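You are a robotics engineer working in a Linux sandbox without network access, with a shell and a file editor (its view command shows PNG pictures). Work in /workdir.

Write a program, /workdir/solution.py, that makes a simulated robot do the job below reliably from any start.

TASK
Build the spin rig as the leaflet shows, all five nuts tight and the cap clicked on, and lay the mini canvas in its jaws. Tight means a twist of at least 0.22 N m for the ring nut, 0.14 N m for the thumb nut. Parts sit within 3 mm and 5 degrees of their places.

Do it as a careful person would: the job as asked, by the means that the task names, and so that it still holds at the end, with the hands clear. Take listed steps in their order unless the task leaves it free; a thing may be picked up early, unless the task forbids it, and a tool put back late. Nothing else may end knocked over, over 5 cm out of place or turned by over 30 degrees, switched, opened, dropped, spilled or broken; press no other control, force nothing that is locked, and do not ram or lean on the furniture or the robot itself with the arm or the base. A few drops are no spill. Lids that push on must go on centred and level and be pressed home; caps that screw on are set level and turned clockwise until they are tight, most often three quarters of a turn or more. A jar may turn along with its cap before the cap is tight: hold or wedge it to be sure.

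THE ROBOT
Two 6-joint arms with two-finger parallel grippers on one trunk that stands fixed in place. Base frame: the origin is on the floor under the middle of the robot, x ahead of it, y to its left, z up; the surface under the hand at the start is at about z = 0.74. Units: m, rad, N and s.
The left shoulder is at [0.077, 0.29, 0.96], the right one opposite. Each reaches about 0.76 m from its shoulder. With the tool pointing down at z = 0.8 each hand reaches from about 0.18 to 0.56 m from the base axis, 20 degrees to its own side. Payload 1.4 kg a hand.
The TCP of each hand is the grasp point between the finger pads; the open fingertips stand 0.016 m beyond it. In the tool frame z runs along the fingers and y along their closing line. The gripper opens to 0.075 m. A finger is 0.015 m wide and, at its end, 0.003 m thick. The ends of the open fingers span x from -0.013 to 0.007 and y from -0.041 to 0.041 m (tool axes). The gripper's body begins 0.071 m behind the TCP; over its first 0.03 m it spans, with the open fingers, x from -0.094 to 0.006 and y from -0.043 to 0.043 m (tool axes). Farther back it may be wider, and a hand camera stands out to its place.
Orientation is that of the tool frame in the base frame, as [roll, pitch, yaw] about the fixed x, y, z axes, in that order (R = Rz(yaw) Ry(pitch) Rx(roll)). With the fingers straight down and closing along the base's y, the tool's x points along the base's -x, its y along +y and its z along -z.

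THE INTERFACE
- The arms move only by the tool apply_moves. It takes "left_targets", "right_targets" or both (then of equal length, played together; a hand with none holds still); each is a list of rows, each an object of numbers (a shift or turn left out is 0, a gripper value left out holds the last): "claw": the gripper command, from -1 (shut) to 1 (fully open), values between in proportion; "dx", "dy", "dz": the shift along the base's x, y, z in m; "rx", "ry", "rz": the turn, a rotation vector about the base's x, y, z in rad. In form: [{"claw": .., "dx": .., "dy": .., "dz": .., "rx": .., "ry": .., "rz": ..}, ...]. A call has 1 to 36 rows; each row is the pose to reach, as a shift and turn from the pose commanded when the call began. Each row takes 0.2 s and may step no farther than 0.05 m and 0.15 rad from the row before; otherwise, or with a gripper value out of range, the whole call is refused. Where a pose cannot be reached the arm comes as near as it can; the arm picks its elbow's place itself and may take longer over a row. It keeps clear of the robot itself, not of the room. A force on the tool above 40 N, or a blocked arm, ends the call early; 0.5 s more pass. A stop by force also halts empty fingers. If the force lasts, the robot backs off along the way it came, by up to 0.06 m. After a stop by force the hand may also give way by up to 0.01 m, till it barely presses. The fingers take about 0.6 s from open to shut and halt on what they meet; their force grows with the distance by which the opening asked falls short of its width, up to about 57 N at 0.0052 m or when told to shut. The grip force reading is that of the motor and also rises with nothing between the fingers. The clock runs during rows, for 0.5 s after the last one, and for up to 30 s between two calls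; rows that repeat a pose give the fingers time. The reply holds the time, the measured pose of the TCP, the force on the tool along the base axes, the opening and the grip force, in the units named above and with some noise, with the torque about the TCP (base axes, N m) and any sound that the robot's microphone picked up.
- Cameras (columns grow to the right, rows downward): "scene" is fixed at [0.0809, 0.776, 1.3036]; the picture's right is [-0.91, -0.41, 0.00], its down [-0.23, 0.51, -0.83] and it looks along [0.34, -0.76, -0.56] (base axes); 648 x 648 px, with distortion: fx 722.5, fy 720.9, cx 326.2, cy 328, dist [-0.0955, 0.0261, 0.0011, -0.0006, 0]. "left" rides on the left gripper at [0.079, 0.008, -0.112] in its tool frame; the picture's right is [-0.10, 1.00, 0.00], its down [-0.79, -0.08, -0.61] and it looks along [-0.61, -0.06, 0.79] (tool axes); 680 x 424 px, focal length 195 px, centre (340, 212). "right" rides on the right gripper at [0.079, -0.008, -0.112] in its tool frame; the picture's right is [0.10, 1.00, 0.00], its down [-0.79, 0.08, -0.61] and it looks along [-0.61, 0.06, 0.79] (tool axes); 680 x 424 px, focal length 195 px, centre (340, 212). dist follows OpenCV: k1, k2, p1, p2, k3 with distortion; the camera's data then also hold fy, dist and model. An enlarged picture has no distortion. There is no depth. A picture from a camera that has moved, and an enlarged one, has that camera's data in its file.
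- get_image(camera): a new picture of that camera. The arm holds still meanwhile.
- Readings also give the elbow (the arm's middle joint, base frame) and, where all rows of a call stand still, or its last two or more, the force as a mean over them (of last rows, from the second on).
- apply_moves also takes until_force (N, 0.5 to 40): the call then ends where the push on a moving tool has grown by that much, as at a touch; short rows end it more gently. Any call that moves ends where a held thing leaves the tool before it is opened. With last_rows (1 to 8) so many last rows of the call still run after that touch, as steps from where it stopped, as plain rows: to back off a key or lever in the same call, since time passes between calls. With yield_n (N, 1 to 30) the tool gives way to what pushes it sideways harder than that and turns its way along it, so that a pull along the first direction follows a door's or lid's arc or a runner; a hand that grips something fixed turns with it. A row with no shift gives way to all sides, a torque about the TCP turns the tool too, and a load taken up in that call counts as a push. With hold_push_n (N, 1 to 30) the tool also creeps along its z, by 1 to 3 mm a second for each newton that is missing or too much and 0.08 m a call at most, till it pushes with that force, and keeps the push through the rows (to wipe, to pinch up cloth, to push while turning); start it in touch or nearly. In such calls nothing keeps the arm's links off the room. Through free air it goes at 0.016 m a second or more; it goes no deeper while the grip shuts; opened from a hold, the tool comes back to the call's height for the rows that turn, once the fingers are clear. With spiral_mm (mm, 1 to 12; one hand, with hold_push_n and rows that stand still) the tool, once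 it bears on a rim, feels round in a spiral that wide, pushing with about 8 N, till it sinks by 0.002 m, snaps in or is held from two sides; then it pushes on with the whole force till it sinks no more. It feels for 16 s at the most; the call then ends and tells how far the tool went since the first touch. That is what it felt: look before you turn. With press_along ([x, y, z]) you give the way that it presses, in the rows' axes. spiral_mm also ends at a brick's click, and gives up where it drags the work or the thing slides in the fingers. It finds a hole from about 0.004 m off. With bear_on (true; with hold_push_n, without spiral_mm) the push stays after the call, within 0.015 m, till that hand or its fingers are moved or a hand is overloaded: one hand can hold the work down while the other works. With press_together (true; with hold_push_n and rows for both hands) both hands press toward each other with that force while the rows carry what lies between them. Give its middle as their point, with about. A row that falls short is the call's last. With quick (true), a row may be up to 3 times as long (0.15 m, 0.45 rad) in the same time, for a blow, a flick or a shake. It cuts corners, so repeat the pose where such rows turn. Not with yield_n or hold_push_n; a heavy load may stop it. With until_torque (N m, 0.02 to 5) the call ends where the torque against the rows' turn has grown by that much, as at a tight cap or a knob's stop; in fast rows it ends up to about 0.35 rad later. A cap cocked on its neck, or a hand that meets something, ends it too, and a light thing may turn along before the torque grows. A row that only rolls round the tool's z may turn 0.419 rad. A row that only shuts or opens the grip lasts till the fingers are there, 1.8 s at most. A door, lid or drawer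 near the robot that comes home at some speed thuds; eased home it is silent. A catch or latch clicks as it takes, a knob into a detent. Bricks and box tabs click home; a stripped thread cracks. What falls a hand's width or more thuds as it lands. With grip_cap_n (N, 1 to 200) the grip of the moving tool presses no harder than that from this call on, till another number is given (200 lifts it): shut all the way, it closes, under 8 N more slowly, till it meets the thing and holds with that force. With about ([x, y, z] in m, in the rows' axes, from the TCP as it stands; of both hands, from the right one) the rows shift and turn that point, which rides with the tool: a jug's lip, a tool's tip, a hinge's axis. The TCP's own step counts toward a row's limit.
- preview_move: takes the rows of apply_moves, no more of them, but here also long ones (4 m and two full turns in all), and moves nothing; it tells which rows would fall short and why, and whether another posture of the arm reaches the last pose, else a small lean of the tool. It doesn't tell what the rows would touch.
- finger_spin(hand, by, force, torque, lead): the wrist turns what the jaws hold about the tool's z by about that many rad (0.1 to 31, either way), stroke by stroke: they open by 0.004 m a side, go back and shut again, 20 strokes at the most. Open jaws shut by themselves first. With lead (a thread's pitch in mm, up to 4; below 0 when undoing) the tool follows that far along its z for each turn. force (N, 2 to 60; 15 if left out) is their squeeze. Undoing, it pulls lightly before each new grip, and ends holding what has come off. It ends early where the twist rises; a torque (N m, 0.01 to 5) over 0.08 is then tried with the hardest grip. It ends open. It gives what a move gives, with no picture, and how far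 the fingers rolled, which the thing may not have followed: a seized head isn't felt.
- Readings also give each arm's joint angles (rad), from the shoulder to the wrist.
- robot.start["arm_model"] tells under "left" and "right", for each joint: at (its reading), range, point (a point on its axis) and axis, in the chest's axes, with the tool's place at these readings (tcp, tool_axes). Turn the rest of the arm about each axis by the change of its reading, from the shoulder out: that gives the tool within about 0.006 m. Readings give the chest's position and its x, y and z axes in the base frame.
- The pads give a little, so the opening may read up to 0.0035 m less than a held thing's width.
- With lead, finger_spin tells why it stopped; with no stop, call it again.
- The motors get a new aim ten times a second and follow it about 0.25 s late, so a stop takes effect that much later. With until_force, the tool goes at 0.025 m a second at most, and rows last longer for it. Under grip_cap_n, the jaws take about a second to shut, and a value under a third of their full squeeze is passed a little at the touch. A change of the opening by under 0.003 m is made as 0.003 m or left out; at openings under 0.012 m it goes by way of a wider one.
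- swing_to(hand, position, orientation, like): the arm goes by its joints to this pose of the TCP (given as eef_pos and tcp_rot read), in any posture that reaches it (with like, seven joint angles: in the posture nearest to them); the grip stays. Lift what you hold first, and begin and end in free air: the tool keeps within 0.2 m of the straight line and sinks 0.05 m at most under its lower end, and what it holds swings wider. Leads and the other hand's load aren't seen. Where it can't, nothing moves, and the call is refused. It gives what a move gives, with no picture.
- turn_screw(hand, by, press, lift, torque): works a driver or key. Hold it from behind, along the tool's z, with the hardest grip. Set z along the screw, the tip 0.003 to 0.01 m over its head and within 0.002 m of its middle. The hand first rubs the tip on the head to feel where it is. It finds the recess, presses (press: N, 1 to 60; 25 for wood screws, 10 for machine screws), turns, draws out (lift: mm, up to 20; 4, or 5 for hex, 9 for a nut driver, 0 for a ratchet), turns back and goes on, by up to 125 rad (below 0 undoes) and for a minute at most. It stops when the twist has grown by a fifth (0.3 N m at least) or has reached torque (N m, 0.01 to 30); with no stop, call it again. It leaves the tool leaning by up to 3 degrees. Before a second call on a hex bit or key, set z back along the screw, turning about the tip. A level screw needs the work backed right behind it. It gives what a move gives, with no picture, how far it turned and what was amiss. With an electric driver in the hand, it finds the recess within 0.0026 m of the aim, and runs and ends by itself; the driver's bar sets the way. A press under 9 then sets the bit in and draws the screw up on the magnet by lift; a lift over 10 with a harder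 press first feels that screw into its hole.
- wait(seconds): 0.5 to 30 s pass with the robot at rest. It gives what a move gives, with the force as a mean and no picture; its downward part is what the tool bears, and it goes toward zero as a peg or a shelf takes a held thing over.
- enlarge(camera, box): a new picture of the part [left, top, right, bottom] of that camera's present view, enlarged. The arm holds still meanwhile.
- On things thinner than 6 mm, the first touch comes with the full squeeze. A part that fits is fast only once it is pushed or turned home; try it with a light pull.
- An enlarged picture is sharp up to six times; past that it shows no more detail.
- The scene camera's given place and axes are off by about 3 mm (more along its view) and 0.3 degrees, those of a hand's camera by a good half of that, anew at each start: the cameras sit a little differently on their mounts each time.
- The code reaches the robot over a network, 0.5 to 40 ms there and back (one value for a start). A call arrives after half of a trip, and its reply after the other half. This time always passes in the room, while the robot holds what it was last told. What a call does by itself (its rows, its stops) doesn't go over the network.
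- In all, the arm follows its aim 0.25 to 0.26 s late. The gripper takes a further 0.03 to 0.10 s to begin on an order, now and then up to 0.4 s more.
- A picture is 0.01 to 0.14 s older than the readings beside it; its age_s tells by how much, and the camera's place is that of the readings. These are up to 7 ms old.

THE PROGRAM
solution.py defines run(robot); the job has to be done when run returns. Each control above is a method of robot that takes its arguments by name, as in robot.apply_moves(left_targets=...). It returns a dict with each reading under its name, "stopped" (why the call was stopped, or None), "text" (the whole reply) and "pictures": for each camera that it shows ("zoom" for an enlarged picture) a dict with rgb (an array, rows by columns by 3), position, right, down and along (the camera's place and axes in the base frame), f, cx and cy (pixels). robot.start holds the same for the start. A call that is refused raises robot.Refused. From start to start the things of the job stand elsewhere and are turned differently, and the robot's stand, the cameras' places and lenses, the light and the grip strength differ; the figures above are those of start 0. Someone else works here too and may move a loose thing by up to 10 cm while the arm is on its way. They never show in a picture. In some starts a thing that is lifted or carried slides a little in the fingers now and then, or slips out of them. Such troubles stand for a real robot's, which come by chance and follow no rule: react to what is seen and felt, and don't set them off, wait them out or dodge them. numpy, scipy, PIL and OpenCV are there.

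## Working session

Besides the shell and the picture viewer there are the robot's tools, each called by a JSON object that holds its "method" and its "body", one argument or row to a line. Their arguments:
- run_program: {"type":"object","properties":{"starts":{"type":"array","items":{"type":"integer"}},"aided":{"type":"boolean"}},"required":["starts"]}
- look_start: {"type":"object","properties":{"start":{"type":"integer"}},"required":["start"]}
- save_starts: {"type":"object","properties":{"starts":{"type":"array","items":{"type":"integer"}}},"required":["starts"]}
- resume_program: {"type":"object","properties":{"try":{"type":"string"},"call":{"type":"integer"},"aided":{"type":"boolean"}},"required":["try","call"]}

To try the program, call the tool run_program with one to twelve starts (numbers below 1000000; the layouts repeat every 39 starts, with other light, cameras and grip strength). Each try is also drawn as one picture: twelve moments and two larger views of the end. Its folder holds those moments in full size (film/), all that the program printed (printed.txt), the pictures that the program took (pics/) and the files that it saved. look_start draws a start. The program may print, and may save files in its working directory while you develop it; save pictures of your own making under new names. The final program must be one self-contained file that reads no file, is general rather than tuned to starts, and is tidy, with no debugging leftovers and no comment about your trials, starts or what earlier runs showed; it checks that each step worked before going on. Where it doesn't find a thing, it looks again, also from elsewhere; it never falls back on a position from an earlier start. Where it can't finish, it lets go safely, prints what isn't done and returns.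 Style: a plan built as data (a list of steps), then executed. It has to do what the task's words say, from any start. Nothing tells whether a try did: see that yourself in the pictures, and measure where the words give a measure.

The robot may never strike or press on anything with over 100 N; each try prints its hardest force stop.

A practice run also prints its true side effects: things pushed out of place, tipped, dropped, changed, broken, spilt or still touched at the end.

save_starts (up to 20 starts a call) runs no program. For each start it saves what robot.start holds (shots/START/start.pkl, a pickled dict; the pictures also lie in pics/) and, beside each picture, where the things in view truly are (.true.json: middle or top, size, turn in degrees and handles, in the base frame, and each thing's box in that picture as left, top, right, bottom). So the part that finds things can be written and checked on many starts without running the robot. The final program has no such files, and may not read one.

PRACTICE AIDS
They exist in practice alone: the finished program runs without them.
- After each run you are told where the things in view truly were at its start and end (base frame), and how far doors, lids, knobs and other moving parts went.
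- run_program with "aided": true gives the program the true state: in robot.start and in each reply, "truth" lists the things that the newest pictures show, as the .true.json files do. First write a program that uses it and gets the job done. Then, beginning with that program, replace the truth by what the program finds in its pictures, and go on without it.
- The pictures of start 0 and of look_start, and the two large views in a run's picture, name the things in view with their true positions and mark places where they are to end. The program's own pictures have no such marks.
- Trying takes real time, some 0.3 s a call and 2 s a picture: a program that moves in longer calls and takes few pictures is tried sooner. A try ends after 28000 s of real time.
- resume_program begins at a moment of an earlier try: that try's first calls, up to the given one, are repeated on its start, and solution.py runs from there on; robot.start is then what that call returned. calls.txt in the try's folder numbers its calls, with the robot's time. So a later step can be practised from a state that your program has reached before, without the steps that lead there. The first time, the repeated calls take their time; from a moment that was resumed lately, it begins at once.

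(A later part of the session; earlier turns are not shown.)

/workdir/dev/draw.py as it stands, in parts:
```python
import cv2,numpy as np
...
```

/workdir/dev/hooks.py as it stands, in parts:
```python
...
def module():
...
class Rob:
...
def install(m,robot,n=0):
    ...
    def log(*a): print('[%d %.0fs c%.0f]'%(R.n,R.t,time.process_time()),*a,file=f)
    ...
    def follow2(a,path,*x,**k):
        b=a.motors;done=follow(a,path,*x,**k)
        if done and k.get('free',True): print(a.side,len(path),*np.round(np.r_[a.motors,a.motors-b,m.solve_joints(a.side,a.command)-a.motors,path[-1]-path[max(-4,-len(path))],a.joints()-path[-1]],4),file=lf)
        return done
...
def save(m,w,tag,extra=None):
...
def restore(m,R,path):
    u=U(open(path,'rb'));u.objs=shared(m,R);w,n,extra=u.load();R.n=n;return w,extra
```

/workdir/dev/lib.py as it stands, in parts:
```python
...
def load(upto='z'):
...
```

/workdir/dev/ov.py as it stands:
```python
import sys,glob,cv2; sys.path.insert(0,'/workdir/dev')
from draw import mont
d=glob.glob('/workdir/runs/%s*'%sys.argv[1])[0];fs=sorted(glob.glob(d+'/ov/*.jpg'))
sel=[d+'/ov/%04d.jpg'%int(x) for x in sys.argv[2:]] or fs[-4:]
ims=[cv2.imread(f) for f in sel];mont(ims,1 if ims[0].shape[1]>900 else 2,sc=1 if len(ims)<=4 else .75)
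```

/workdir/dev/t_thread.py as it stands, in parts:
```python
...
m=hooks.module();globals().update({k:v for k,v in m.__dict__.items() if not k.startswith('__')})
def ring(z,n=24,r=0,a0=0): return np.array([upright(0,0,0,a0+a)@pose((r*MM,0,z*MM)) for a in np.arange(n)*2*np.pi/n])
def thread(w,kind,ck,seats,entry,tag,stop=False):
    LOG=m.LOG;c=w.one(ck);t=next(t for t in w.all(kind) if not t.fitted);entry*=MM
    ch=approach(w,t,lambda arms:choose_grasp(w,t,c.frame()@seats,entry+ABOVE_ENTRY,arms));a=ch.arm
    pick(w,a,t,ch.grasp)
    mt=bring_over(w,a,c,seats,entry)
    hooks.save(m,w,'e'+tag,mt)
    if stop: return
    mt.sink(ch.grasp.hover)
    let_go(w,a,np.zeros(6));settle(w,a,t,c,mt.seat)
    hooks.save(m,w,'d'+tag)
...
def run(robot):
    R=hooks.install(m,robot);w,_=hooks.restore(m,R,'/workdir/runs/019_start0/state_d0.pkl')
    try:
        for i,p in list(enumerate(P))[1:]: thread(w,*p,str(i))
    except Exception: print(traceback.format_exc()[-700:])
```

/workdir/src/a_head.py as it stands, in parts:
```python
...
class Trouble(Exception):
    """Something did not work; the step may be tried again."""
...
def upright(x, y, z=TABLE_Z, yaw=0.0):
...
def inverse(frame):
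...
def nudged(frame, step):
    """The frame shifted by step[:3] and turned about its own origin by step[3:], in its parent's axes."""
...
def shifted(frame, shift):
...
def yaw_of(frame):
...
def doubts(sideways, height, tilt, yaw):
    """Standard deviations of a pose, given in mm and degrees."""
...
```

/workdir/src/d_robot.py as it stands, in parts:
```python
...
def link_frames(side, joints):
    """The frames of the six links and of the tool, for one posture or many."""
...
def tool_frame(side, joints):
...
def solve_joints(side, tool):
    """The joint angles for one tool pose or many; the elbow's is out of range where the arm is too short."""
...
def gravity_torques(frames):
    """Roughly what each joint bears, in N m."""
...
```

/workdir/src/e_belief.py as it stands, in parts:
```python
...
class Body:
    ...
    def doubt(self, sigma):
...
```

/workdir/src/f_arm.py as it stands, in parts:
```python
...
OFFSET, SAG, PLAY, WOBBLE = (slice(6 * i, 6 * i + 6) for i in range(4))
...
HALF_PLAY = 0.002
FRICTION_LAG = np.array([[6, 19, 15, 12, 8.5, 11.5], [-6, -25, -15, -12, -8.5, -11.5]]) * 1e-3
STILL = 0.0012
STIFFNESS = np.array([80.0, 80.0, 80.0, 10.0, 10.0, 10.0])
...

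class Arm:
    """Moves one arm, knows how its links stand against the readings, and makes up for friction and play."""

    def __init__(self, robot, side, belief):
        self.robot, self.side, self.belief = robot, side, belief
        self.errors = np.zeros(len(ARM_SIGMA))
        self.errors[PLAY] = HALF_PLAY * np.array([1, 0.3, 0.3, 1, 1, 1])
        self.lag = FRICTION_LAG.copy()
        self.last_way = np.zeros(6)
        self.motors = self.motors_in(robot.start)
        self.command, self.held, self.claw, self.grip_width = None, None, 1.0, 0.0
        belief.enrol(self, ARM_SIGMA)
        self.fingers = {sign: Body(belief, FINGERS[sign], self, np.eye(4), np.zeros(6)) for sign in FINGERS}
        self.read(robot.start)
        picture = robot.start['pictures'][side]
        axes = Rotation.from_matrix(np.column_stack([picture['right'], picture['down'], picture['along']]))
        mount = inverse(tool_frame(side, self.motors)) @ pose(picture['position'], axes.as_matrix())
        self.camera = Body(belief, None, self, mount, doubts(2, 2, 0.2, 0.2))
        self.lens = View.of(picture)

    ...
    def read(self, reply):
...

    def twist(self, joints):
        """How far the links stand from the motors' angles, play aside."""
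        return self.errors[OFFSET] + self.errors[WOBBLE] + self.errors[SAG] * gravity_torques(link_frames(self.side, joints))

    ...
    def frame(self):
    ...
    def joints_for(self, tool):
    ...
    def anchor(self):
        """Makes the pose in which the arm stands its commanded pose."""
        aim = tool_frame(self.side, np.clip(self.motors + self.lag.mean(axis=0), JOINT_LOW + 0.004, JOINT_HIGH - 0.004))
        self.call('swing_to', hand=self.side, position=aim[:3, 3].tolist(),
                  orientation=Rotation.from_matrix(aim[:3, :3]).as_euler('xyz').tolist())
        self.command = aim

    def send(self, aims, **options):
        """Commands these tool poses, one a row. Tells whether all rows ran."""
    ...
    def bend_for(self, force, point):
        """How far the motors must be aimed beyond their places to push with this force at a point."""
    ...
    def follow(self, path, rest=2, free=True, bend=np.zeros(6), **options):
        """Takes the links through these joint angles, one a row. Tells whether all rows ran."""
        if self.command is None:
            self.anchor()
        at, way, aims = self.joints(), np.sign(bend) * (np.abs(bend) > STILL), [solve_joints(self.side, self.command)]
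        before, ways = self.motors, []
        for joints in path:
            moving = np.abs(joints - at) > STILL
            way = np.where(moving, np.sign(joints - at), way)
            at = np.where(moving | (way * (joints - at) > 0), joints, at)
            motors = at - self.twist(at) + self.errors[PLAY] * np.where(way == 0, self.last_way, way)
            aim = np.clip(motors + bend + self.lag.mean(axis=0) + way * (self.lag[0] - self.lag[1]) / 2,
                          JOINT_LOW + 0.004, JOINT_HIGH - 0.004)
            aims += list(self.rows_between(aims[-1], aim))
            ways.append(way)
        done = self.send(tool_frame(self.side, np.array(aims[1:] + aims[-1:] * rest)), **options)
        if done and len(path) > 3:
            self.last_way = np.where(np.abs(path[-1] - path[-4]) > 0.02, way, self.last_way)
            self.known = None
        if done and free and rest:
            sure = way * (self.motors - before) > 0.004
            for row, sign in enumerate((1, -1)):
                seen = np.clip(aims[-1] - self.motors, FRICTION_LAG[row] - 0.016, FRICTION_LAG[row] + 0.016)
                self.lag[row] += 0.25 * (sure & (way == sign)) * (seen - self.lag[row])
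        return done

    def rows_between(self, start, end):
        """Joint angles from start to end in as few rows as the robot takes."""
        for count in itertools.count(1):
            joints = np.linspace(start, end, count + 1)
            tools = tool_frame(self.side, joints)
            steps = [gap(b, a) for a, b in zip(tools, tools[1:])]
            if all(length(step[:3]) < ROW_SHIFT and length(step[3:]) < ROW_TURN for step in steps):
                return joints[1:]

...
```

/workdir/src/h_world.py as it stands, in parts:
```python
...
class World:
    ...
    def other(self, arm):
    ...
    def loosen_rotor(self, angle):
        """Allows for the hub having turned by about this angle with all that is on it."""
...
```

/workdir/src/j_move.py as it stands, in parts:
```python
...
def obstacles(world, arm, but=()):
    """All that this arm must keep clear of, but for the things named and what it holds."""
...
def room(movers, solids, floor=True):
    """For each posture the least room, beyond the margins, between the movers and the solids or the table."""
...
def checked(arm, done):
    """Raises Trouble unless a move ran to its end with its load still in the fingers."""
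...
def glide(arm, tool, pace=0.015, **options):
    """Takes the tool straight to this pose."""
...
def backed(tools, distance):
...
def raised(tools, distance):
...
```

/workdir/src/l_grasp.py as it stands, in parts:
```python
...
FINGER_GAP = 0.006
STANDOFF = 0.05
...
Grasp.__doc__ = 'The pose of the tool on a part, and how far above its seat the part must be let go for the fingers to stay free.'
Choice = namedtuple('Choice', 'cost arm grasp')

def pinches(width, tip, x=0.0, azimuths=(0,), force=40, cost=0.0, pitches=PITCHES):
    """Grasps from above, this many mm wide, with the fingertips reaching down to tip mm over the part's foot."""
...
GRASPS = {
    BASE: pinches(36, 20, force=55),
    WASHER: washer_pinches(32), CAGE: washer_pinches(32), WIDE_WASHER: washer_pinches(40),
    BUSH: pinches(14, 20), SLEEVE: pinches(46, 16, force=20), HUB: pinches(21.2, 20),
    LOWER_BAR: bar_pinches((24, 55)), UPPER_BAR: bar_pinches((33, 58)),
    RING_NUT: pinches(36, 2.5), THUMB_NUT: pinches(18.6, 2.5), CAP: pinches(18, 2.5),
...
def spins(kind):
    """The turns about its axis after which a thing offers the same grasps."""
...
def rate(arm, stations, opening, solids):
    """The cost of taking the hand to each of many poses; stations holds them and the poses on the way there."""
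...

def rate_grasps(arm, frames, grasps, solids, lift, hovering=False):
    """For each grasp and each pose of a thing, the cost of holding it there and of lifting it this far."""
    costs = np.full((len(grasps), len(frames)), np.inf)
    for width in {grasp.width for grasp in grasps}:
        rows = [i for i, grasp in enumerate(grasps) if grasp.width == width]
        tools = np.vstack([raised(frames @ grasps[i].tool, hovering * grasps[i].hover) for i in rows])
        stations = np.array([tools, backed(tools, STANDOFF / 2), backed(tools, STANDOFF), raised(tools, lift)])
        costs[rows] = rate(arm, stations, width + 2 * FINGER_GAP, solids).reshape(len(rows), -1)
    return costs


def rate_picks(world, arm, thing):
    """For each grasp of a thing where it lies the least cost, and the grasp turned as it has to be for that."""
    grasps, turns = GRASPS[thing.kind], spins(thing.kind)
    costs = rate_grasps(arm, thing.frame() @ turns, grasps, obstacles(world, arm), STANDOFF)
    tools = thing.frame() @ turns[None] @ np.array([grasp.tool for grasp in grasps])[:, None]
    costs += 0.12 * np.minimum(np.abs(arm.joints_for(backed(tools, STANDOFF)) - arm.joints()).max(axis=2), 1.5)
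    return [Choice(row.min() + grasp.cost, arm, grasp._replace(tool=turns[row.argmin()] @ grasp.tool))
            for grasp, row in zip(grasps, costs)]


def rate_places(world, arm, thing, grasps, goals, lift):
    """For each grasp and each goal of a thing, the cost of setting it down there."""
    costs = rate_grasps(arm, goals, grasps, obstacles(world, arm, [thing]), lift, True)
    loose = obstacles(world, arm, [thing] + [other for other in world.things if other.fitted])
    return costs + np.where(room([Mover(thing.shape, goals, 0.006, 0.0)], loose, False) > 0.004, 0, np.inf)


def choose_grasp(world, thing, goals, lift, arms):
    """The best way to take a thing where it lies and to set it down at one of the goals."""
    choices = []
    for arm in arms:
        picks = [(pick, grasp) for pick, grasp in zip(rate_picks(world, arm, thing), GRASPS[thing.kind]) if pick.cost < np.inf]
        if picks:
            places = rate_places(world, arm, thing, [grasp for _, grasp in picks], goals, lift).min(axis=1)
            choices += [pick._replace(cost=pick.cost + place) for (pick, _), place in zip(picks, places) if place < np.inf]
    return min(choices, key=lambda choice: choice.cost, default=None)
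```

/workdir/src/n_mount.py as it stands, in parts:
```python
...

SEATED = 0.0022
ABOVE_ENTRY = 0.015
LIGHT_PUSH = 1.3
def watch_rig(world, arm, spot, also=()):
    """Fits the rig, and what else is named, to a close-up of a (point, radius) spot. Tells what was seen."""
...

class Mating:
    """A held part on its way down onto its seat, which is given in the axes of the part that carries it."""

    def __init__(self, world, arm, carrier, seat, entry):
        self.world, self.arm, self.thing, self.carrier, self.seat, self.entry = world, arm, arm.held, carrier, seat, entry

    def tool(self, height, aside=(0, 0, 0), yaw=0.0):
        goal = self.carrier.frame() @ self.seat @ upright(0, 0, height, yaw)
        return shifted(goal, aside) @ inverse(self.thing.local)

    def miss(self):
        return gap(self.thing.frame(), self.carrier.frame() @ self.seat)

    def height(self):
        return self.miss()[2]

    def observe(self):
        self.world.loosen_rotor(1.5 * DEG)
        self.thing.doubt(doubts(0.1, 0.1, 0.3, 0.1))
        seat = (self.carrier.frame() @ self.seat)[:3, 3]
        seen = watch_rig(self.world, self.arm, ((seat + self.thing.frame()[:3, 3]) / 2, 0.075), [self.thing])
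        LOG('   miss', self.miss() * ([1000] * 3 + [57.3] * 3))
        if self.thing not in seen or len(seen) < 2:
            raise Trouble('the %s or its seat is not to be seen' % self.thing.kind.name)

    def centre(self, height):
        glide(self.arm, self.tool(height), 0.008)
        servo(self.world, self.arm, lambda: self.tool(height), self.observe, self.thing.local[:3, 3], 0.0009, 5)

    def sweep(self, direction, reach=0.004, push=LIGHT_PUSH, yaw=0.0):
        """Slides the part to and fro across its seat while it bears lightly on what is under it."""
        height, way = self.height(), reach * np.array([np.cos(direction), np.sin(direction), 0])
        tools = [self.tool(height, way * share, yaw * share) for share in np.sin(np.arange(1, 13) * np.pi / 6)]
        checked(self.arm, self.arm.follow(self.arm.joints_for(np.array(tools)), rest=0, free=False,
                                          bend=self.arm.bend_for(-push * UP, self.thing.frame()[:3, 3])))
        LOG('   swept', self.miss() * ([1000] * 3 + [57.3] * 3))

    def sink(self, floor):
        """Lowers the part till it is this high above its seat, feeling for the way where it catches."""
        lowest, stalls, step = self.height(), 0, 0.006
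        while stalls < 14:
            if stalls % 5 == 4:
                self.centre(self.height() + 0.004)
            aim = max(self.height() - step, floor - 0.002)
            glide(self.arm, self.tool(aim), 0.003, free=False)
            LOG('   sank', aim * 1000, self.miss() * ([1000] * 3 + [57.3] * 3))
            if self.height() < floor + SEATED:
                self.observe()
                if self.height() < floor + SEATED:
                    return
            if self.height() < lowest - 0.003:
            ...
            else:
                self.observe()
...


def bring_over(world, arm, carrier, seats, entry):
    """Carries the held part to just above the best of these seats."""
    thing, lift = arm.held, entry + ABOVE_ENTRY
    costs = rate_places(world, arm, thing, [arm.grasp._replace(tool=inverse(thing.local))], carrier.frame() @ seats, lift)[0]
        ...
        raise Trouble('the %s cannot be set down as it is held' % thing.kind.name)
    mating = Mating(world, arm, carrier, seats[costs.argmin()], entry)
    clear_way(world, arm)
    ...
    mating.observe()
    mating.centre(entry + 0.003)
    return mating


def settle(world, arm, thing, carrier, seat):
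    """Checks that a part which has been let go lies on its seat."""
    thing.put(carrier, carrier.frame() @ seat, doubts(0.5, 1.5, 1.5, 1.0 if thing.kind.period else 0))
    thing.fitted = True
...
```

```bash
cd /workdir && python - <<'EOF'
s=open('src/f_arm.py').read()
s=s.replace("FRICTION_LAG = np.array([[6, 19, 15, 12, 8.5, 11.5], [-6, -25, -15, -12, -8.5, -11.5]]) * 1e-3\n",
"""LAG_TERMS = np.array([[0, 0, 5.8, 0], [-1.5, -0.3, 3.5, 2], [-2, 0, 5.5, 1.9], [0, -3, 10, 4], [0, -22, 6.7, 32], [0, 0, 10.5, 0]]) * 1e-3
LAG_SIGMA = np.array([[2, 0, 2, 0], [3, 0.4, 3, 0.4], [3, 0.7, 3, 0.6], [3, 8, 3, 8], [2, 10, 2, 10], [2, 0, 3, 0]]) * 1e-3
LAG_SCATTER = np.array([2.5, 4.5, 6.5, 5, 3, 3.5]) * 1e-3
""")
s=s.replace('''class Arm:
''','''class Friction:
    """Learns how far each motor trails its aim, by the way it runs and the load it bears."""

    def __init__(self):
        self.terms, self.cov = LAG_TERMS.copy(), np.array([np.diag(sigma ** 2) for sigma in LAG_SIGMA])

    @staticmethod
    def causes(load, way):
        return np.stack(np.broadcast_arrays(1.0, load, way, way * np.abs(load)), axis=-1)

    def lag(self, load, way):
        return np.sum(self.causes(load, way) * self.terms, axis=-1)

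    def learn(self, load, way, lag, moved):
        surprise = np.clip(lag - self.lag(load, way), -2.5 * LAG_SCATTER, 2.5 * LAG_SCATTER)
        for joint in np.flatnonzero(moved):
            causes, cov = self.causes(load, way)[joint], self.cov[joint] + np.diag([0.0005, 0, 0.0005, 0]) ** 2
            gain = cov @ causes / (causes @ cov @ causes + LAG_SCATTER[joint] ** 2)
            self.terms[joint] += gain * surprise[joint]
            self.cov[joint] = cov - np.outer(gain, causes @ cov)


class Arm:
''')
s=s.replace("self.lag = FRICTION_LAG.copy()","self.friction = Friction()")
s=s.replace("self.errors[SAG] * gravity_torques(link_frames(self.side, joints))","self.errors[SAG] * self.load(joints)")
s=s.replace('''    def twist(self, joints):''','''    def load(self, joints):
        return gravity_torques(link_frames(self.side, joints))

    def twist(self, joints):''')
s=s.replace("np.clip(self.motors + self.lag.mean(axis=0), JOINT_LOW","np.clip(self.motors + self.friction.lag(self.load(self.motors), 0), JOINT_LOW")
a=s.index("        at, way, aims = self.joints(), np.sign(bend)");b=s.index("    def rows_between")
s=s[:a]+'''        at, way, before, places, ways = self.joints(), np.sign(bend) * (np.abs(bend) > STILL), self.motors, [], []
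        for joints in path:
            moving = np.abs(joints - at) > STILL
            way = np.where(moving, np.sign(joints - at), way)
            at = np.where(moving | (way * (joints - at) > 0), joints, at)
            places.append(at)
            ways.append(way)
        places, ways, aims = np.array(places), np.array(ways), [solve_joints(self.side, self.command)]
        motors = places - self.twist(places) + self.errors[PLAY] * np.where(ways == 0, self.last_way, ways)
        for aim in np.clip(motors + bend + self.friction.lag(self.load(places), ways), JOINT_LOW + 0.004, JOINT_HIGH - 0.004):
            aims += list(self.rows_between(aims[-1], aim))
        done = self.send(tool_frame(self.side, np.array(aims[1:] + aims[-1:] * rest)), **options)
        if done and len(path) > 3:
            self.last_way = np.where(np.abs(path[-1] - path[-4]) > 0.02, way, self.last_way)
            self.known = None
        if done and free and rest:
            self.friction.learn(self.load(at), way, aims[-1] - self.motors, way * (self.motors - before) > 0.004)
        return done

'''+s[b:]
open('src/f_arm.py','w').write(s)

s=open('dev/hooks.py').read()
s=s.replace("w,n,extra=u.load();R.n=n;","w,n,extra=u.load();R.n=n;[setattr(a,'friction',m.Friction()) for a in w.arms if not hasattr(a,'friction')];")
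s=s.replace("if done and k.get('free',True):","if done and k.get('free',True) and k.get('rest',2):")
open('dev/hooks.py','w').write(s)

s=open('src/n_mount.py').read()
a=s.index("class Mating");b=s.index("def bring_over")
s=s[:a]+'''class Mating:
    """A held part on its way down onto its seat, which is given in the axes of the part that carries it.

    catches are the heights above the seat at which it may catch, the highest first.
    """

    def __init__(self, world, arm, carrier, seat, catches):
        self.world, self.arm, self.thing, self.carrier, self.seat, self.catches = world, arm, arm.held, carrier, seat, catches

    def tool(self, height, aside=(0, 0, 0), yaw=0.0):
        goal = self.carrier.frame() @ self.seat @ upright(0, 0, height, yaw)
        return shifted(goal, aside) @ inverse(self.thing.local)

    def miss(self):
        return gap(self.thing.frame(), self.carrier.frame() @ self.seat)

    def height(self):
        return self.miss()[2]

    def observe(self):
        """Looks at the part and its seat; if they are not where they should be, once more with wider doubts."""
        middle = (self.carrier.frame() @ self.seat + self.thing.frame())[:3, 3] / 2
        for scale in (1, 8):
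            self.world.loosen_rotor(scale * 1.5 * DEG)
            self.thing.doubt(scale * IN_HAND_DRIFT)
            seen = watch_rig(self.world, self.arm, (middle, 0.075), [self.thing])
            LOG('   miss', self.miss() * ([1000] * 3 + [57.3] * 3))
            if self.thing in seen and len(seen) > 1:
                return
        raise Trouble('the %s or its seat is not to be seen' % self.thing.kind.name)

    def centre(self, height):
        glide(self.arm, self.tool(height), 0.006)
        servo(self.world, self.arm, lambda: self.tool(height), self.observe, self.thing.local[:3, 3], 0.0012, 3)

    def sweep(self, direction, reach=0.004, push=LIGHT_PUSH, yaw=0.0):
        """Slides the part to and fro across its seat while it bears lightly on what is under it."""
        height, way = self.height(), reach * np.array([np.cos(direction), np.sin(direction), 0])
        tools = [self.tool(height, way * share, yaw * share) for share in np.sin(np.arange(1, 13) * np.pi / 6)]
        checked(self.arm, self.arm.follow(self.arm.joints_for(np.array(tools)), rest=0, free=False,
                                          bend=self.arm.bend_for(-push * UP, self.thing.frame()[:3, 3])))
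        LOG('   swept', self.miss() * ([1000] * 3 + [57.3] * 3))

    def pass_below(self, level, aim):
        """Lowers the part toward aim till it is below level, feeling for the way where it catches."""
        lowest, stalls = self.height(), 0
        while stalls < 15:
            if stalls % 5 == 4:
                self.centre(self.height() + 0.004)
            glide(self.arm, self.tool(max(aim, self.height() - (0.005 if stalls else 0.014))), 0.003, free=False)
            LOG('   sank %.1f' % (aim * 1000), self.miss() * ([1000] * 3 + [57.3] * 3))
            if self.height() < level:
                return
            if self.height() < lowest - 0.004:
                lowest, stalls = self.height(), 0
            else:
                self.observe()
                stalls, miss = stalls + 1, self.miss()
                self.sweep(np.arctan2(-miss[1], -miss[0]) + self.world.rng.normal(0, 0.3))
        raise Trouble('the %s does not go down onto its seat' % self.thing.kind.name)

    def sink(self, floor):
        """Lowers the part past all catches till it is this high above its seat."""
        for catch in self.catches:
            if self.height() > catch + 0.006:
                self.pass_below(catch + 0.006, catch + 0.002)
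                self.observe()
            if self.height() > catch - PASSED:
                self.pass_below(catch - PASSED, max(catch - 2 * PASSED, floor - 0.002))
        self.pass_below(floor + PASSED, floor - 0.002)


'''+s[b:]
s=s.replace("SEATED = 0.0022\n","PASSED = 0.0023\nIN_HAND_DRIFT = np.array([0.2 * MM, 0.05 * MM, 0.2 * MM, 0.2 * DEG, 0.6 * DEG, 0.2 * DEG])\n")
s=s.replace("def bring_over(world, arm, carrier, seats, entry):","def bring_over(world, arm, carrier, seats, catches):")
s=s.replace("arm.held, entry + ABOVE_ENTRY","arm.held, catches[0] + ABOVE_ENTRY").replace("seats[costs.argmin()], entry)","seats[costs.argmin()], catches)").replace("mating.centre(entry + 0.003)","mating.centre(catches[0] + 0.003)")
s=s.replace("doubts(0.5, 1.5, 1.5, 1.0 if","doubts(0.4, 0.3, 0.5, 1.0 if")
open('src/n_mount.py','w').write(s)

s=open('dev/t_thread.py').read()
s=s.replace("seats,entry,tag","seats,cs,tag").replace("entry*=MM","cs=np.array(cs)*MM").replace("entry+ABOVE","cs[0]+ABOVE").replace("c,seats,entry)","c,seats,cs)")
a=s.index("P=((");b=s.index("def run")
s=s[:a]+"""P=((WASHER,BASE,ring(30),(62,56)),(CAGE,BASE,ring(35),(57,51)),(WASHER,BASE,ring(41),(51,45)),(BUSH,BASE,ring(46),(46,40)),(SLEEVE,BASE,ring(10),(82,36,20)),(HUB,BASE,ring(46),(46,38)),
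   (LOWER_BAR,HUB,ring(8,2),(38,31,6)),(UPPER_BAR,HUB,ring(8,2,a0=np.pi/2),(33,26,5)),(WIDE_WASHER,HUB,ring(18),(28,21)))
"""+s[b:]
s=s.replace("019_start0/state_d0","026_start0/state_d3").replace("[1:]: thread","[4:]: thread")
open('dev/t_thread.py','w').write(s)
s=open('src/l_grasp.py').read()
s=s.replace("pinches(46, 16, force=20)","pinches(46, 14, force=30)")
open('src/l_grasp.py','w').write(s)
EOF
cp dev/t_thread.py solution.py
cat > dev/lg.sh <<'EOF'
#!/bin/bash
# usage: lg.sh RUN [exclude-regex]
grep -Ev "${2:- see |servo}" /workdir/runs/$1*/log.txt | sed -E 's/ c[0-9]+\]/]/; s/np.float64//g; s/([0-9]\.[0-9]{3})[0-9]+/\1/g' | tr -s ' ' | cut -c1-${W:-130}
EOF
chmod +x dev/lg.sh
```

```text
(no output)
```

{"method": "resume_program", "body": {
  "try": "026_start0",
  "call": 216
}}

```text
start 0: the program ran to its end; ended at 414 s after 113 calls; force stops 0; side effects: spin hub is still touched; picture: runs/027_start0/film.png
truly, at the start (base frame, m): round rig base middle [0.348, 0.043, 0.786], turned -86.0 degrees; bearing washer middle [0.2, -0.21, 0.754], turned 88.0 degrees; bearing washer middle [0.182, -0.314, 0.754], turned 91.0 degrees; ball cage middle [0.198, -0.262, 0.755], turned 88.0 degrees; splash sleeve middle [0.475, -0.167, 0.757], turned -113.0 degrees; bronze bush middle [0.322, -0.219, 0.759], turned -28.0 degrees; rig hub middle [0.364, -0.298, 0.76], turned -64.0 degrees; lower cross bar middle [0.298, 0.187, 0.753], turned -5.0 degrees; upper cross bar middle [0.357, 0.268, 0.753], turned 5.0 degrees; wide clamp washer middle [0.194, -0.368, 0.754], turned 88.0 degrees; canvas jaw middle [0.354, -0.099, 0.76], turned -158.0 degrees; canvas jaw middle [0.198, -0.091, 0.76], turned -177.0 degrees; canvas jaw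 middle [0.498, -0.043, 0.76], turned -104.0 degrees; canvas jaw middle [0.327, -0.42, 0.76], turned 8.0 degrees; mini canvas middle [0.57, 0.267, 0.795], turned -110.0 degrees; ring nut middle [0.478, -0.4, 0.746], turned 48.0 degrees
truly, at the end (base frame, m): round rig base middle [0.348, 0.043, 0.786], turned -86.0 degrees; bearing washer middle [0.348, 0.043, 0.783], turned -129.0 degrees; bearing washer middle [0.348, 0.043, 0.772], turned 47.0 degrees; ball cage middle [0.348, 0.043, 0.778], turned 59.0 degrees; splash sleeve middle [0.348, 0.044, 0.768], turned -53.0 degrees; bronze bush middle [0.348, 0.043, 0.805], turned -104.0 degrees; rig hub middle [0.347, 0.042, 0.844], turned 50.0 degrees; lower cross bar middle [0.298, 0.187, 0.753], turned -5.0 degrees; upper cross bar middle [0.357, 0.268, 0.753], turned 5.0 degrees; wide clamp washer middle [0.194, -0.368, 0.754], turned 88.0 degrees; canvas jaw middle [0.354, -0.099, 0.76], turned -158.0 degrees; canvas jaw middle [0.198, -0.091, 0.76], turned -177.0 degrees; canvas jaw middle [0.498, -0.043, 0.76], turned -104.0 degrees; canvas jaw middle [0.327, -0.42, 0.76], turned 8.0 degrees; mini canvas middle [0.57, 0.267, 0.795], turned -110.0 degrees; thumb nut middle [0.278, 0.369, 0.745], turned 96.0 degrees
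Traceback (most recent call last):
  File "solution.py", line 20, in run
    for i,p in list(enumerate(P))[4:]: thread(w,*p,str(i))
                                       ~~~~~~^^^^^^^^^^^^^
  File "solution.py", line 12, in thread
    mt.sink(ch.grasp.hover)
    ~~~~~~~^^^^^^^^^^^^^^^^
  File "/workdir/src/n_mount.py", line 84, in sink
    self.pass_below(catch - PASSED, max(catch - 2 * PASSED, floor - 0.002))
    ~~~~~~~~~~~~~~~^^^^^^^^^^^^^^^^^^^^^^^^^^^^^^^^^^^^^^^^^^^^^^^^^^^^^^^^
  File "/workdir/src/n_mount.py", line 75, in pass_below
    raise Trouble('the %s does not go down onto its seat' % self.thing.kind.name)
sol.Trouble: the hub does not go down onto its seat
```

```bash
cd /workdir && dev/lg.sh 027
```

```text
[216 0s] approach splash sleeve right cost 0.77 [0.3 0.7 1.5 0.8 0.1 0.6] (0.046, 30, 0.0, (0.104))
[228 281s] shut 44.5 of 46.0
[230 283s] in hand [ 1.8 -0.2 -0.2 0.2 0.1 -0. ]
[230 283s] place cost 0.310
[233 288s] miss [ 0.9 0.4 92.3 -0.4 -0.2 -0. ]
[235 289s] miss [ 1.1 0.6 85.3 0.1 -0.1 -0.1]
[235 289s] SAVED e4
[236 291s] sank 77.4 [ 1.4 0.6 74.9 -0.1 0.1 -0.1]
[237 293s] sank 38.0 [ 0.6 -0.6 60.1 0. -0.1 -0.2]
[238 296s] sank 38.0 [ 0.4 1.1 45.3 0.1 -0.1 0.1]
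[239 297s] sank 38.0 [ 0.2 0.5 38.3 0.2 -0.2 -0. ]
[240 297s] miss [ 0.7 0.3 38.1 0.2 -0.3 -0. ]
[241 299s] sank 31.4 [ 0.9 0.4 31. -0. -0.1 -0.1]
[242 301s] sank 22.0 [ 0.3 0.3 21.5 -0. 0. -0. ]
[243 301s] miss [ 0.2 0.2 21.3 -0.1 0.1 -0. ]
[244 302s] sank 15.4 [ 0.1 -0.2 13.5 -0.2 0.1 -0.1]
[245 305s] sank -2.0 [-0. -0.1 1.6 -0.2 0.2 -0. ]
[248 308s] SITS splash sleeve True [ 0.6 0.7 0.6 -0.2 0.2 0. ]
[248 308s] SAVED d4
[248 308s] approach hub right cost 0.72 [ 0. 0.4 1.9 0.8 -0. -0.1] (0.021, 40, 0.0, (0.0))
[262 324s] shut 19.6 of 21.2
[264 326s] in hand [ 2.5 -0.1 1. 0. 0. 0.3]
[264 326s] place cost 0.338
[267 333s] miss [-3.2 1.2 56.3 -0.3 0.3 0.2]
[269 334s] miss [ 0.3 0.2 50.8 0.1 0.1 -0.1]
[269 334s] SAVED e5
[270 336s] sank 41.4 [ 0.8 0.7 40.5 0.2 0. -0.1]
[271 338s] sank 33.4 [-0.2 1.1 38.4 0. 0.1 -0. ]
[272 338s] miss [ 0.8 0.7 38.5 0.1 -0. -0.1]
[273 341s] swept [-0.5 1. 38.9 0.2 0.3 -0.1]
[274 343s] sank 33.4 [-1.2 0.6 38. 0.2 0.3 0. ]
[275 343s] miss [-1.2 0.8 38.4 0.2 0.2 -0. ]
[276 346s] swept [ 1.4 -1.1 38.7 -0.2 -0.5 -0.4]
[277 347s] sank 33.4 [ 0.8 -0.2 38.3 -0.2 -0.4 -0. ]
[278 347s] miss [-0.1 0.1 38.4 -0.2 -0.4 0. ]
[279 350s] swept [ 0.5 2.5 39.7 0.3 -0. -0.2]
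[280 352s] sank 33.4 [ 0.6 1.6 39.1 0.3 -0.1 -0.1]
[281 352s] miss [ 1. 1.5 38.8 0.4 -0.1 -0.1]
[282 355s] swept [ 1.3 1.4 39.2 0.3 -0.2 -0. ]
[284 356s] miss [ 0.2 -0.1 43.2 0. -0.1 -0.1]
[285 358s] sank 33.4 [-1. -0.5 38.5 -0.1 -0. 0. ]
[286 358s] miss [-0.7 -1. 38.5 -0.1 -0. -0. ]
[287 361s] swept [-1.5 -0.3 38.5 -0.2 0.4 0.1]
[288 362s] sank 33.4 [-0.3 -1.3 38.1 -0.4 0. 0.1]
[289 362s] miss [-0.7 -0.9 38.5 -0.3 0.1 0.1]
[290 365s] swept [-1.7 -0.3 38.3 -0.2 0.3 0.1]
[291 367s] sank 33.4 [-1.3 -0.6 38. -0.2 0.1 0.1]
[292 367s] miss [-0.6 -0.8 38.4 -0.2 0.1 0. ]
[293 370s] swept [-1.2 -0.8 38.1 -0.2 0.2 0. ]
[294 372s] sank 33.4 [-0.6 -0.8 38. -0.2 0.1 0. ]
[295 372s] miss [-0.6 -0.8 38.3 -0.1 0.1 0. ]
[296 375s] swept [-0.5 -1. 38.4 -0.1 0.1 -0.1]
[297 376s] sank 33.4 [-0.2 -1. 38.3 -0. -0. -0.1]
[298 376s] miss [-0.5 -0.9 38.5 0. -0. -0.1]
[299 379s] swept [-0.9 -1.1 38.5 -0. 0.1 -0. ]
[301 380s] miss [-0.4 -1. 39.4 -0.2 0.2 -0.1]
[303 382s] miss [-1.3 -2.2 40.8 -0.5 0.3 -0. ]
[305 383s] miss [ 0.2 0. 42.2 0.1 -0.1 -0.1]
[306 384s] sank 33.4 [-0.3 -0.9 38.7 -0.2 0. -0.1]
[307 384s] miss [-0.4 -0.7 38.8 -0.1 0. -0.1]
[308 388s] swept [-1.9 -0.2 38.5 0.1 0.5 -0.1]
[309 389s] sank 33.4 [-1.7 -0.4 38.2 0. 0.4 -0. ]
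[310 389s] miss [-1. -0.8 38.4 0. 0.4 -0.1]
[311 392s] swept [ 0.6 -0.8 38.6 -0.2 0.1 -0.1]
[312 394s] sank 33.4 [-0.1 0.4 38.9 -0.2 0. -0. ]
[313 394s] miss [-0.3 -0.4 38.6 -0.3 0.1 -0.1]
[314 397s] swept [-0.7 0.9 37.6 0.1 0. 0.1]
[315 398s] sank 33.4 [ 0.2 1.2 37.2 0.3 -0.1 0.1]
[316 398s] miss [ 0.2 2.7 38.4 0.5 -0.2 0.1]
[317 401s] swept [ 1. 3.3 40.3 0.4 -0.2 0. ]
[318 403s] sank 33.4 [ 0.8 2.3 39.6 0.5 -0.3 0. ]
[319 403s] miss [-0. 2.2 39. 0.4 -0.2 0. ]
[320 406s] swept [-0.4 1.9 39.7 0.4 0.2 -0.1]
[322 407s] miss [-1.9 -1.7 40.9 -0.3 0.6 0. ]
[324 408s] miss [-1.3 -0.8 42.1 -0.1 0.4 -0. ]
[326 409s] miss [ 0.2 -0.3 43. -0.1 0.1 -0.1]
[327 411s] sank 33.4 [-0. -0.8 38.5 -0.2 0.2 -0.1]
[328 411s] miss [-0.1 -0.7 38.6 -0.1 0.2 -0.1]
[329 414s] swept [-0.8 -0.6 38.5 -0.3 0.1 0.1]
```

```bash
cd /workdir && python - <<'EOF'
s=open('src/n_mount.py').read()
a=s.index("    def tool(self");b=s.index("    def miss")
s=s[:a]+'''    def tool(self, height, aside=(0, 0, 0), lean=(0, 0, 0)):
        return nudged(self.carrier.frame() @ self.seat, np.r_[height * UP + aside, lean]) @ inverse(self.thing.local)

'''+s[b:]
a=s.index("    def sweep");b=s.index("    def pass_below")
s=s[:a]+'''    def sweep(self, direction, tilt=6 * DEG, push=LIGHT_PUSH, reach=0.004):
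        """Dips one side of the part's hole, draws that side in against the peg and levels the part, bearing down lightly."""
        height, way = self.height(), np.array([np.cos(direction), np.sin(direction), 0])
        rows = np.arange(1, 19)
        offsets = np.interp(rows, (0, 4, 10, 15, 18), (self.miss()[:3] @ way, 0.0025, -reach, -0.7 * reach, 0))
        tilts = np.interp(rows, (0, 4, 10, 15), (0, tilt, tilt, 0))
        tools = [self.tool(height, way * offset, np.cross(UP, way) * lean) for offset, lean in zip(offsets, tilts)]
        checked(self.arm, self.arm.follow(self.arm.joints_for(np.array(tools)), rest=0, free=False,
                                          bend=self.arm.bend_for(-push * UP, self.thing.frame()[:3, 3])))
        LOG('   swept', self.miss() * ([1000] * 3 + [57.3] * 3))

'''+s[b:]
s=s.replace("np.arctan2(-miss[1], -miss[0]) + self","np.arctan2(miss[1], miss[0]) + self")
open('src/n_mount.py','w').write(s)
EOF
cat > dev/t_sw.py <<'EOF'
import sys; sys.path.insert(0,'/workdir/dev')
import hooks,traceback
m=hooks.module();globals().update({k:v for k,v in m.__dict__.items() if not k.startswith('__')})
def run(robot):
    R=hooks.install(m,robot);w,mt=hooks.restore(m,R,'/workdir/runs/027_start0/state_e5.pkl');LOG=m.LOG
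    try:
        a=mt.arm;rng=np.random.default_rng(2);mt.pass_below(.0437,.0414)
        for tilt,F,reach in ((4,1.3,4),(7,1.3,4),(7,2.5,6),(10,1.3,4),(7,1.3,7))*3:
            an=rng.uniform(0,7);e=.0013*np.array([np.cos(an),np.sin(an),0])
            glide(a,mt.tool(.044,e),.004);glide(a,mt.tool(.036,e),.003,free=False);o=[]
            for k in range(4):
                mt.observe();ms=mt.miss();o.append(ms[:3]*1000)
                if ms[2]<.0365 or k==3: break
                mt.sweep(np.arctan2(ms[1],ms[0]),tilt*DEG,F,reach*MM)
            LOG('TRY',tilt,F,reach,'n',len(o)-1,*o)
    except Exception: print(traceback.format_exc()[-900:])
EOF
cp dev/t_sw.py solution.py
```

```text
(no output)
```

{"method": "resume_program", "body": {
  "try": "027_start0",
  "call": 269
}}

```text
start 0: the program ran to its end; ended at 433 s after 68 calls; force stops 0; side effects: spin hub is still touched; picture: runs/028_start0/film.png
truly, at the start (base frame, m): round rig base middle [0.348, 0.043, 0.786], turned -86.0 degrees; bearing washer middle [0.2, -0.21, 0.754], turned 88.0 degrees; bearing washer middle [0.182, -0.314, 0.754], turned 91.0 degrees; ball cage middle [0.198, -0.262, 0.755], turned 88.0 degrees; splash sleeve middle [0.475, -0.167, 0.757], turned -113.0 degrees; bronze bush middle [0.322, -0.219, 0.759], turned -28.0 degrees; rig hub middle [0.364, -0.298, 0.76], turned -64.0 degrees; lower cross bar middle [0.298, 0.187, 0.753], turned -5.0 degrees; upper cross bar middle [0.357, 0.268, 0.753], turned 5.0 degrees; wide clamp washer middle [0.194, -0.368, 0.754], turned 88.0 degrees; canvas jaw middle [0.354, -0.099, 0.76], turned -158.0 degrees; canvas jaw middle [0.198, -0.091, 0.76], turned -177.0 degrees; canvas jaw middle [0.498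, -0.043, 0.76], turned -104.0 degrees; canvas jaw middle [0.327, -0.42, 0.76], turned 8.0 degrees; mini canvas middle [0.57, 0.267, 0.795], turned -110.0 degrees; ring nut middle [0.478, -0.4, 0.746], turned 48.0 degrees
truly, at the end (base frame, m): round rig base middle [0.348, 0.043, 0.786], turned -86.0 degrees; bearing washer middle [0.348, 0.043, 0.783], turned -130.0 degrees; bearing washer middle [0.348, 0.043, 0.772], turned 47.0 degrees; ball cage middle [0.348, 0.043, 0.778], turned 60.0 degrees; splash sleeve middle [0.348, 0.044, 0.768], turned -53.0 degrees; bronze bush middle [0.348, 0.043, 0.806], turned -99.0 degrees; rig hub middle [0.347, 0.043, 0.839], turned 50.0 degrees; lower cross bar middle [0.298, 0.187, 0.753], turned -5.0 degrees; upper cross bar middle [0.357, 0.268, 0.753], turned 5.0 degrees; wide clamp washer middle [0.194, -0.368, 0.754], turned 88.0 degrees; canvas jaw middle [0.354, -0.099, 0.76], turned -158.0 degrees; canvas jaw middle [0.198, -0.091, 0.76], turned -177.0 degrees; canvas jaw middle [0.498, -0.043, 0.76], turned -104.0 degrees; canvas jaw middle [0.327, -0.42, 0.76], turned 8.0 degrees; mini canvas middle [0.57, 0.267, 0.795], turned -110.0 degrees; thumb nut middle [0.278, 0.369, 0.745], turned 96.0 degrees
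```

```bash
cd /workdir && dev/lg.sh 028 | grep TRY
```

```text
[279 352s] TRY 4 1.3 4 n 3 [-0.5 -0.9 38.3] [ 0.2 0.8 39.1] [-1.7 -0.9 38.4] [ 0. 0.9 38.4]
[284 360s] TRY 7 1.3 4 n 1 [-1.1 1.8 38.6] [ 0.4 -1.1 35.3]
[287 363s] TRY 7 2.5 6 n 0 [ 0.2 -0.7 35.7]
[290 366s] TRY 10 1.3 4 n 0 [ 0.2 -0.6 35.4]
[295 373s] TRY 7 1.3 7 n 1 [-1.7 -2.4 38.6] [-0.3 -0.6 32.3]
[300 381s] TRY 4 1.3 4 n 1 [-0.4 -0.9 38.5] [-0.3 0.2 35.4]
[305 389s] TRY 7 1.3 4 n 1 [ 0.7 1.5 38.4] [-0.5 -0.8 33.5]
[312 401s] TRY 7 2.5 6 n 2 [ 0.5 0.6 38.8] [-0.5 -0.4 36.7] [-0.2 -0.1 36.3]
[315 404s] TRY 10 1.3 4 n 0 [-0.4 0. 36.4]
[320 412s] TRY 7 1.3 7 n 1 [-0.6 -0.1 36.6] [-0.7 -0.4 32.1]
[325 419s] TRY 4 1.3 4 n 1 [-0.7 -0.3 37.6] [-0.7 -0.1 33.2]
[328 423s] TRY 7 1.3 4 n 0 [-0.6 -0.1 33.6]
[331 426s] TRY 7 2.5 6 n 0 [-0.7 -0.2 34.4]
[334 430s] TRY 10 1.3 4 n 0 [-0.6 -0.7 33.8]
[337 433s] TRY 7 1.3 7 n 0 [-0.7 -0.3 33.5]
```

```bash
cd /workdir && sed -i 's/tilt=6 \* DEG, push=LIGHT_PUSH, reach=0.004/tilt=7 * DEG, push=LIGHT_PUSH, reach=0.0055/' src/n_mount.py && python - <<'EOF'
s=open('dev/t_thread.py').read()
a=s.index("def run")
s=s[:a]+'''def finish(w,mt,tag):
    mt.sink(mt.arm.grasp.hover);let_go(w,mt.arm,np.zeros(6));settle(w,mt.arm,mt.thing,mt.carrier,mt.seat);hooks.save(m,w,'d'+tag)
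def run(robot):
    R=hooks.install(m,robot);w,mt=hooks.restore(m,R,'/workdir/runs/027_start0/state_e5.pkl')
    try:
        finish(w,mt,'5')
        for i,p in list(enumerate(P))[6:]: thread(w,*p,str(i))
    except Exception: print(traceback.format_exc()[-500:])
'''
open('dev/t_thread.py','w').write(s)
EOF
cp dev/t_thread.py solution.py
```

```text
(no output)
```

{"method": "resume_program", "body": {
  "try": "027_start0",
  "call": 269
}}

```text
start 0: the program ran to its end; ended at 353 s after 11 calls; force stops 0; side effects: none; picture: runs/029_start0/film.png
truly, at the start (base frame, m): round rig base middle [0.348, 0.043, 0.786], turned -86.0 degrees; bearing washer middle [0.2, -0.21, 0.754], turned 88.0 degrees; bearing washer middle [0.182, -0.314, 0.754], turned 91.0 degrees; ball cage middle [0.198, -0.262, 0.755], turned 88.0 degrees; splash sleeve middle [0.475, -0.167, 0.757], turned -113.0 degrees; bronze bush middle [0.322, -0.219, 0.759], turned -28.0 degrees; rig hub middle [0.364, -0.298, 0.76], turned -64.0 degrees; lower cross bar middle [0.298, 0.187, 0.753], turned -5.0 degrees; upper cross bar middle [0.357, 0.268, 0.753], turned 5.0 degrees; wide clamp washer middle [0.194, -0.368, 0.754], turned 88.0 degrees; canvas jaw middle [0.354, -0.099, 0.76], turned -158.0 degrees; canvas jaw middle [0.198, -0.091, 0.76], turned -177.0 degrees; canvas jaw middle [0.498, -0.043, 0.76], turned -104.0 degrees; canvas jaw middle [0.327, -0.42, 0.76], turned 8.0 degrees; mini canvas middle [0.57, 0.267, 0.795], turned -110.0 degrees; ring nut middle [0.478, -0.4, 0.746], turned 48.0 degrees
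truly, at the end (base frame, m): round rig base middle [0.348, 0.043, 0.786], turned -86.0 degrees; bearing washer middle [0.348, 0.043, 0.783], turned -128.0 degrees; splash sleeve middle [0.348, 0.044, 0.768], turned -53.0 degrees; bronze bush middle [0.348, 0.043, 0.805], turned -100.0 degrees; rig hub middle [0.348, 0.043, 0.806], turned 50.0 degrees; lower cross bar middle [0.298, 0.187, 0.753], turned -5.0 degrees; upper cross bar middle [0.357, 0.268, 0.753], turned 5.0 degrees; wide clamp washer middle [0.194, -0.368, 0.754], turned 88.0 degrees; canvas jaw middle [0.354, -0.099, 0.76], turned -158.0 degrees; canvas jaw middle [0.198, -0.091, 0.76], turned -177.0 degrees; canvas jaw middle [0.498, -0.043, 0.76], turned -104.0 degrees; canvas jaw middle [0.327, -0.42, 0.76], turned 8.0 degrees; mini canvas middle [0.57, 0.267, 0.795], turned -110.0 degrees; thumb nut middle [0.278, 0.369, 0.745], turned 96.0 degrees; thumb nut middle [0.173, 0.01, 0.745], turned -97.0 degrees; thumb nut middle [0.335, 0.341, 0.745], turned -101.0 degrees
Traceback (most recent call last):
  File "solution.py", line 23, in run
    for i,p in list(enumerate(P))[6:]: thread(w,*p,str(i))
                                       ~~~~~~^^^^^^^^^^^^^
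  File "solution.py", line 7, in thread
    ch=approach(w,t,lambda arms:choose_grasp(w,t,c.frame()@seats,cs[0]+ABOVE_ENTRY,arms));a=ch.arm
                                                                                            ^^^^^^
AttributeError: 'NoneType' object has no attribute 'arm'
```

```bash
cd /workdir && dev/lg.sh 029
```

```text
[270 336s] sank 41.4 [ 0.7 0.6 39.9 0.2 0. -0.2]
[271 338s] sank 33.4 [ 0.3 0.8 38.3 0.1 0. -0. ]
[272 338s] miss [ 0.8 0.6 38.5 0.2 -0.1 -0.1]
[273 342s] swept [-0.4 -0.6 37.4 -0.1 0.2 0.2]
[274 343s] sank 33.4 [ 0.2 -0.1 31.4 0. 0. -0. ]
[275 346s] sank -2.0 [ 0. -0.7 26.8 0.2 -0.1 0. ]
[276 348s] sank -2.0 [ 0.1 -1.4 10.3 -0.4 0.2 -0. ]
[277 350s] sank -2.0 [-0.2 0.2 0.1 -0.2 0.1 0.1]
[280 353s] SITS hub True [0. 0.1 0. 0.2 0.2 1.7]
[280 353s] SAVED d5
```

```bash
cd /workdir
python - <<'EOF'
s=open('src/l_grasp.py').read()
a=s.index("def rate_grasps")
s=s[:a]+'''def rate_grasps(arm, frames, grasps, solids, lift, hovering=False):
    """For each grasp and each pose of a thing, the cost of holding it there and of lifting it this far."""
    costs = np.full((len(grasps), len(frames)), np.inf)
    for width in {grasp.width for grasp in grasps}:
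        rows = [i for i, grasp in enumerate(grasps) if grasp.width == width]
        tools = np.vstack([raised(frames @ grasps[i].tool, hovering * grasps[i].hover) for i in rows])
        stations = np.array([tools, backed(tools, STANDOFF / 2), backed(tools, STANDOFF), raised(tools, lift)])
        costs[rows] = rate(arm, stations, width + 2 * FINGER_GAP, solids).reshape(len(rows), -1)
    return costs


def rate_picks(world, arm, thing, grasps):
    """For each grasp of a thing where it lies the least cost, and the grasp turned as it has to be for that."""
    turns = spins(thing.kind)
    costs = rate_grasps(arm, thing.frame() @ turns, grasps, obstacles(world, arm), STANDOFF)
    tools = thing.frame() @ turns[None] @ np.array([grasp.tool for grasp in grasps])[:, None]
    costs += 0.12 * np.minimum(np.abs(arm.joints_for(backed(tools, STANDOFF)) - arm.joints()).max(axis=2), 1.5)
    return [Choice(row.min() + grasp.cost, arm, grasp._replace(tool=turns[row.argmin()] @ grasp.tool))
            for grasp, row in zip(grasps, costs)]


def rate_places(world, arm, thing, grasps, goals, lift):
    """For each grasp and each goal of a thing, the cost of setting it down there."""
    flat = goals.reshape(-1, 4, 4)
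    costs = rate_grasps(arm, flat, grasps, obstacles(world, arm, [thing]), lift, True)
    loose = obstacles(world, arm, [thing] + [other for other in world.things if other.fitted])
    costs += np.where(room([Mover(thing.shape, flat, 0.006, 0.0)], loose, False) > 0.004, 0, np.inf)
    return costs.reshape((len(grasps),) + goals.shape[:-2])


def best_pick(world, thing, onward, arms):
    """The best way to take a thing; onward tells for each arm what each of its grasps will cost afterwards."""
    choices = []
    for arm in arms:
        useful = np.flatnonzero(np.isfinite(onward[arm]))
        if len(useful):
            picks = rate_picks(world, arm, thing, [GRASPS[thing.kind][i] for i in useful])
            choices += [pick._replace(cost=pick.cost + onward[arm][i], index=i) for i, pick in zip(useful, picks) if pick.cost < np.inf]
    return min(choices, key=lambda choice: choice.cost, default=None)
'''
s=s.replace("Choice = namedtuple('Choice', 'cost arm grasp')","Choice = namedtuple('Choice', 'cost arm grasp index', defaults=[0])")
open('src/l_grasp.py','w').write(s)
EOF
cat > /tmp/a.py <<'EOF'
import sys,time; sys.path.insert(0,'/workdir/dev')
import hooks,numpy as np
m=hooks.module();globals().update({k:v for k,v in m.__dict__.items() if not k.startswith('__')})
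class R: pass
w,_=hooks.restore(m,R(),'runs/029_start0/state_d5.pkl');t=w.one(LOWER_BAR);hub=w.one(HUB)
print(yaw_of(hub.frame())/DEG)
a=w.arms[0]
print(np.array([p.cost for p in rate_picks(w,a,t,GRASPS[LOWER_BAR])]).reshape(4,-1))
t0=time.time()
goals=hub.frame()@np.array([upright(0,0,.008,y) for y in np.arange(24)*15*DEG])
c=rate_places(w,a,t,GRASPS[LOWER_BAR],goals,.053);print(time.time()-t0);print(c[[0,10,20,30]])
EOF
python /tmp/a.py | tr -s ' '
```

```text
-148.31516594443002
[[inf inf inf inf inf inf inf inf inf inf]
 [inf inf inf inf inf inf inf inf inf inf]
 [inf inf inf inf inf inf inf inf inf inf]
 [inf inf inf inf inf inf inf inf inf inf]]
0.11762809753417969
[[inf inf inf inf inf inf inf inf inf inf inf inf inf inf inf inf inf inf inf inf inf inf inf inf]
 [inf inf inf inf inf inf inf inf inf inf inf inf inf inf inf inf inf inf inf inf inf inf inf inf]
 [inf inf inf inf inf inf inf inf inf inf inf inf inf inf inf inf inf inf inf inf inf inf inf inf]
 [inf inf inf inf inf inf inf inf inf inf inf inf inf inf inf inf inf inf inf inf inf inf inf inf]]
```

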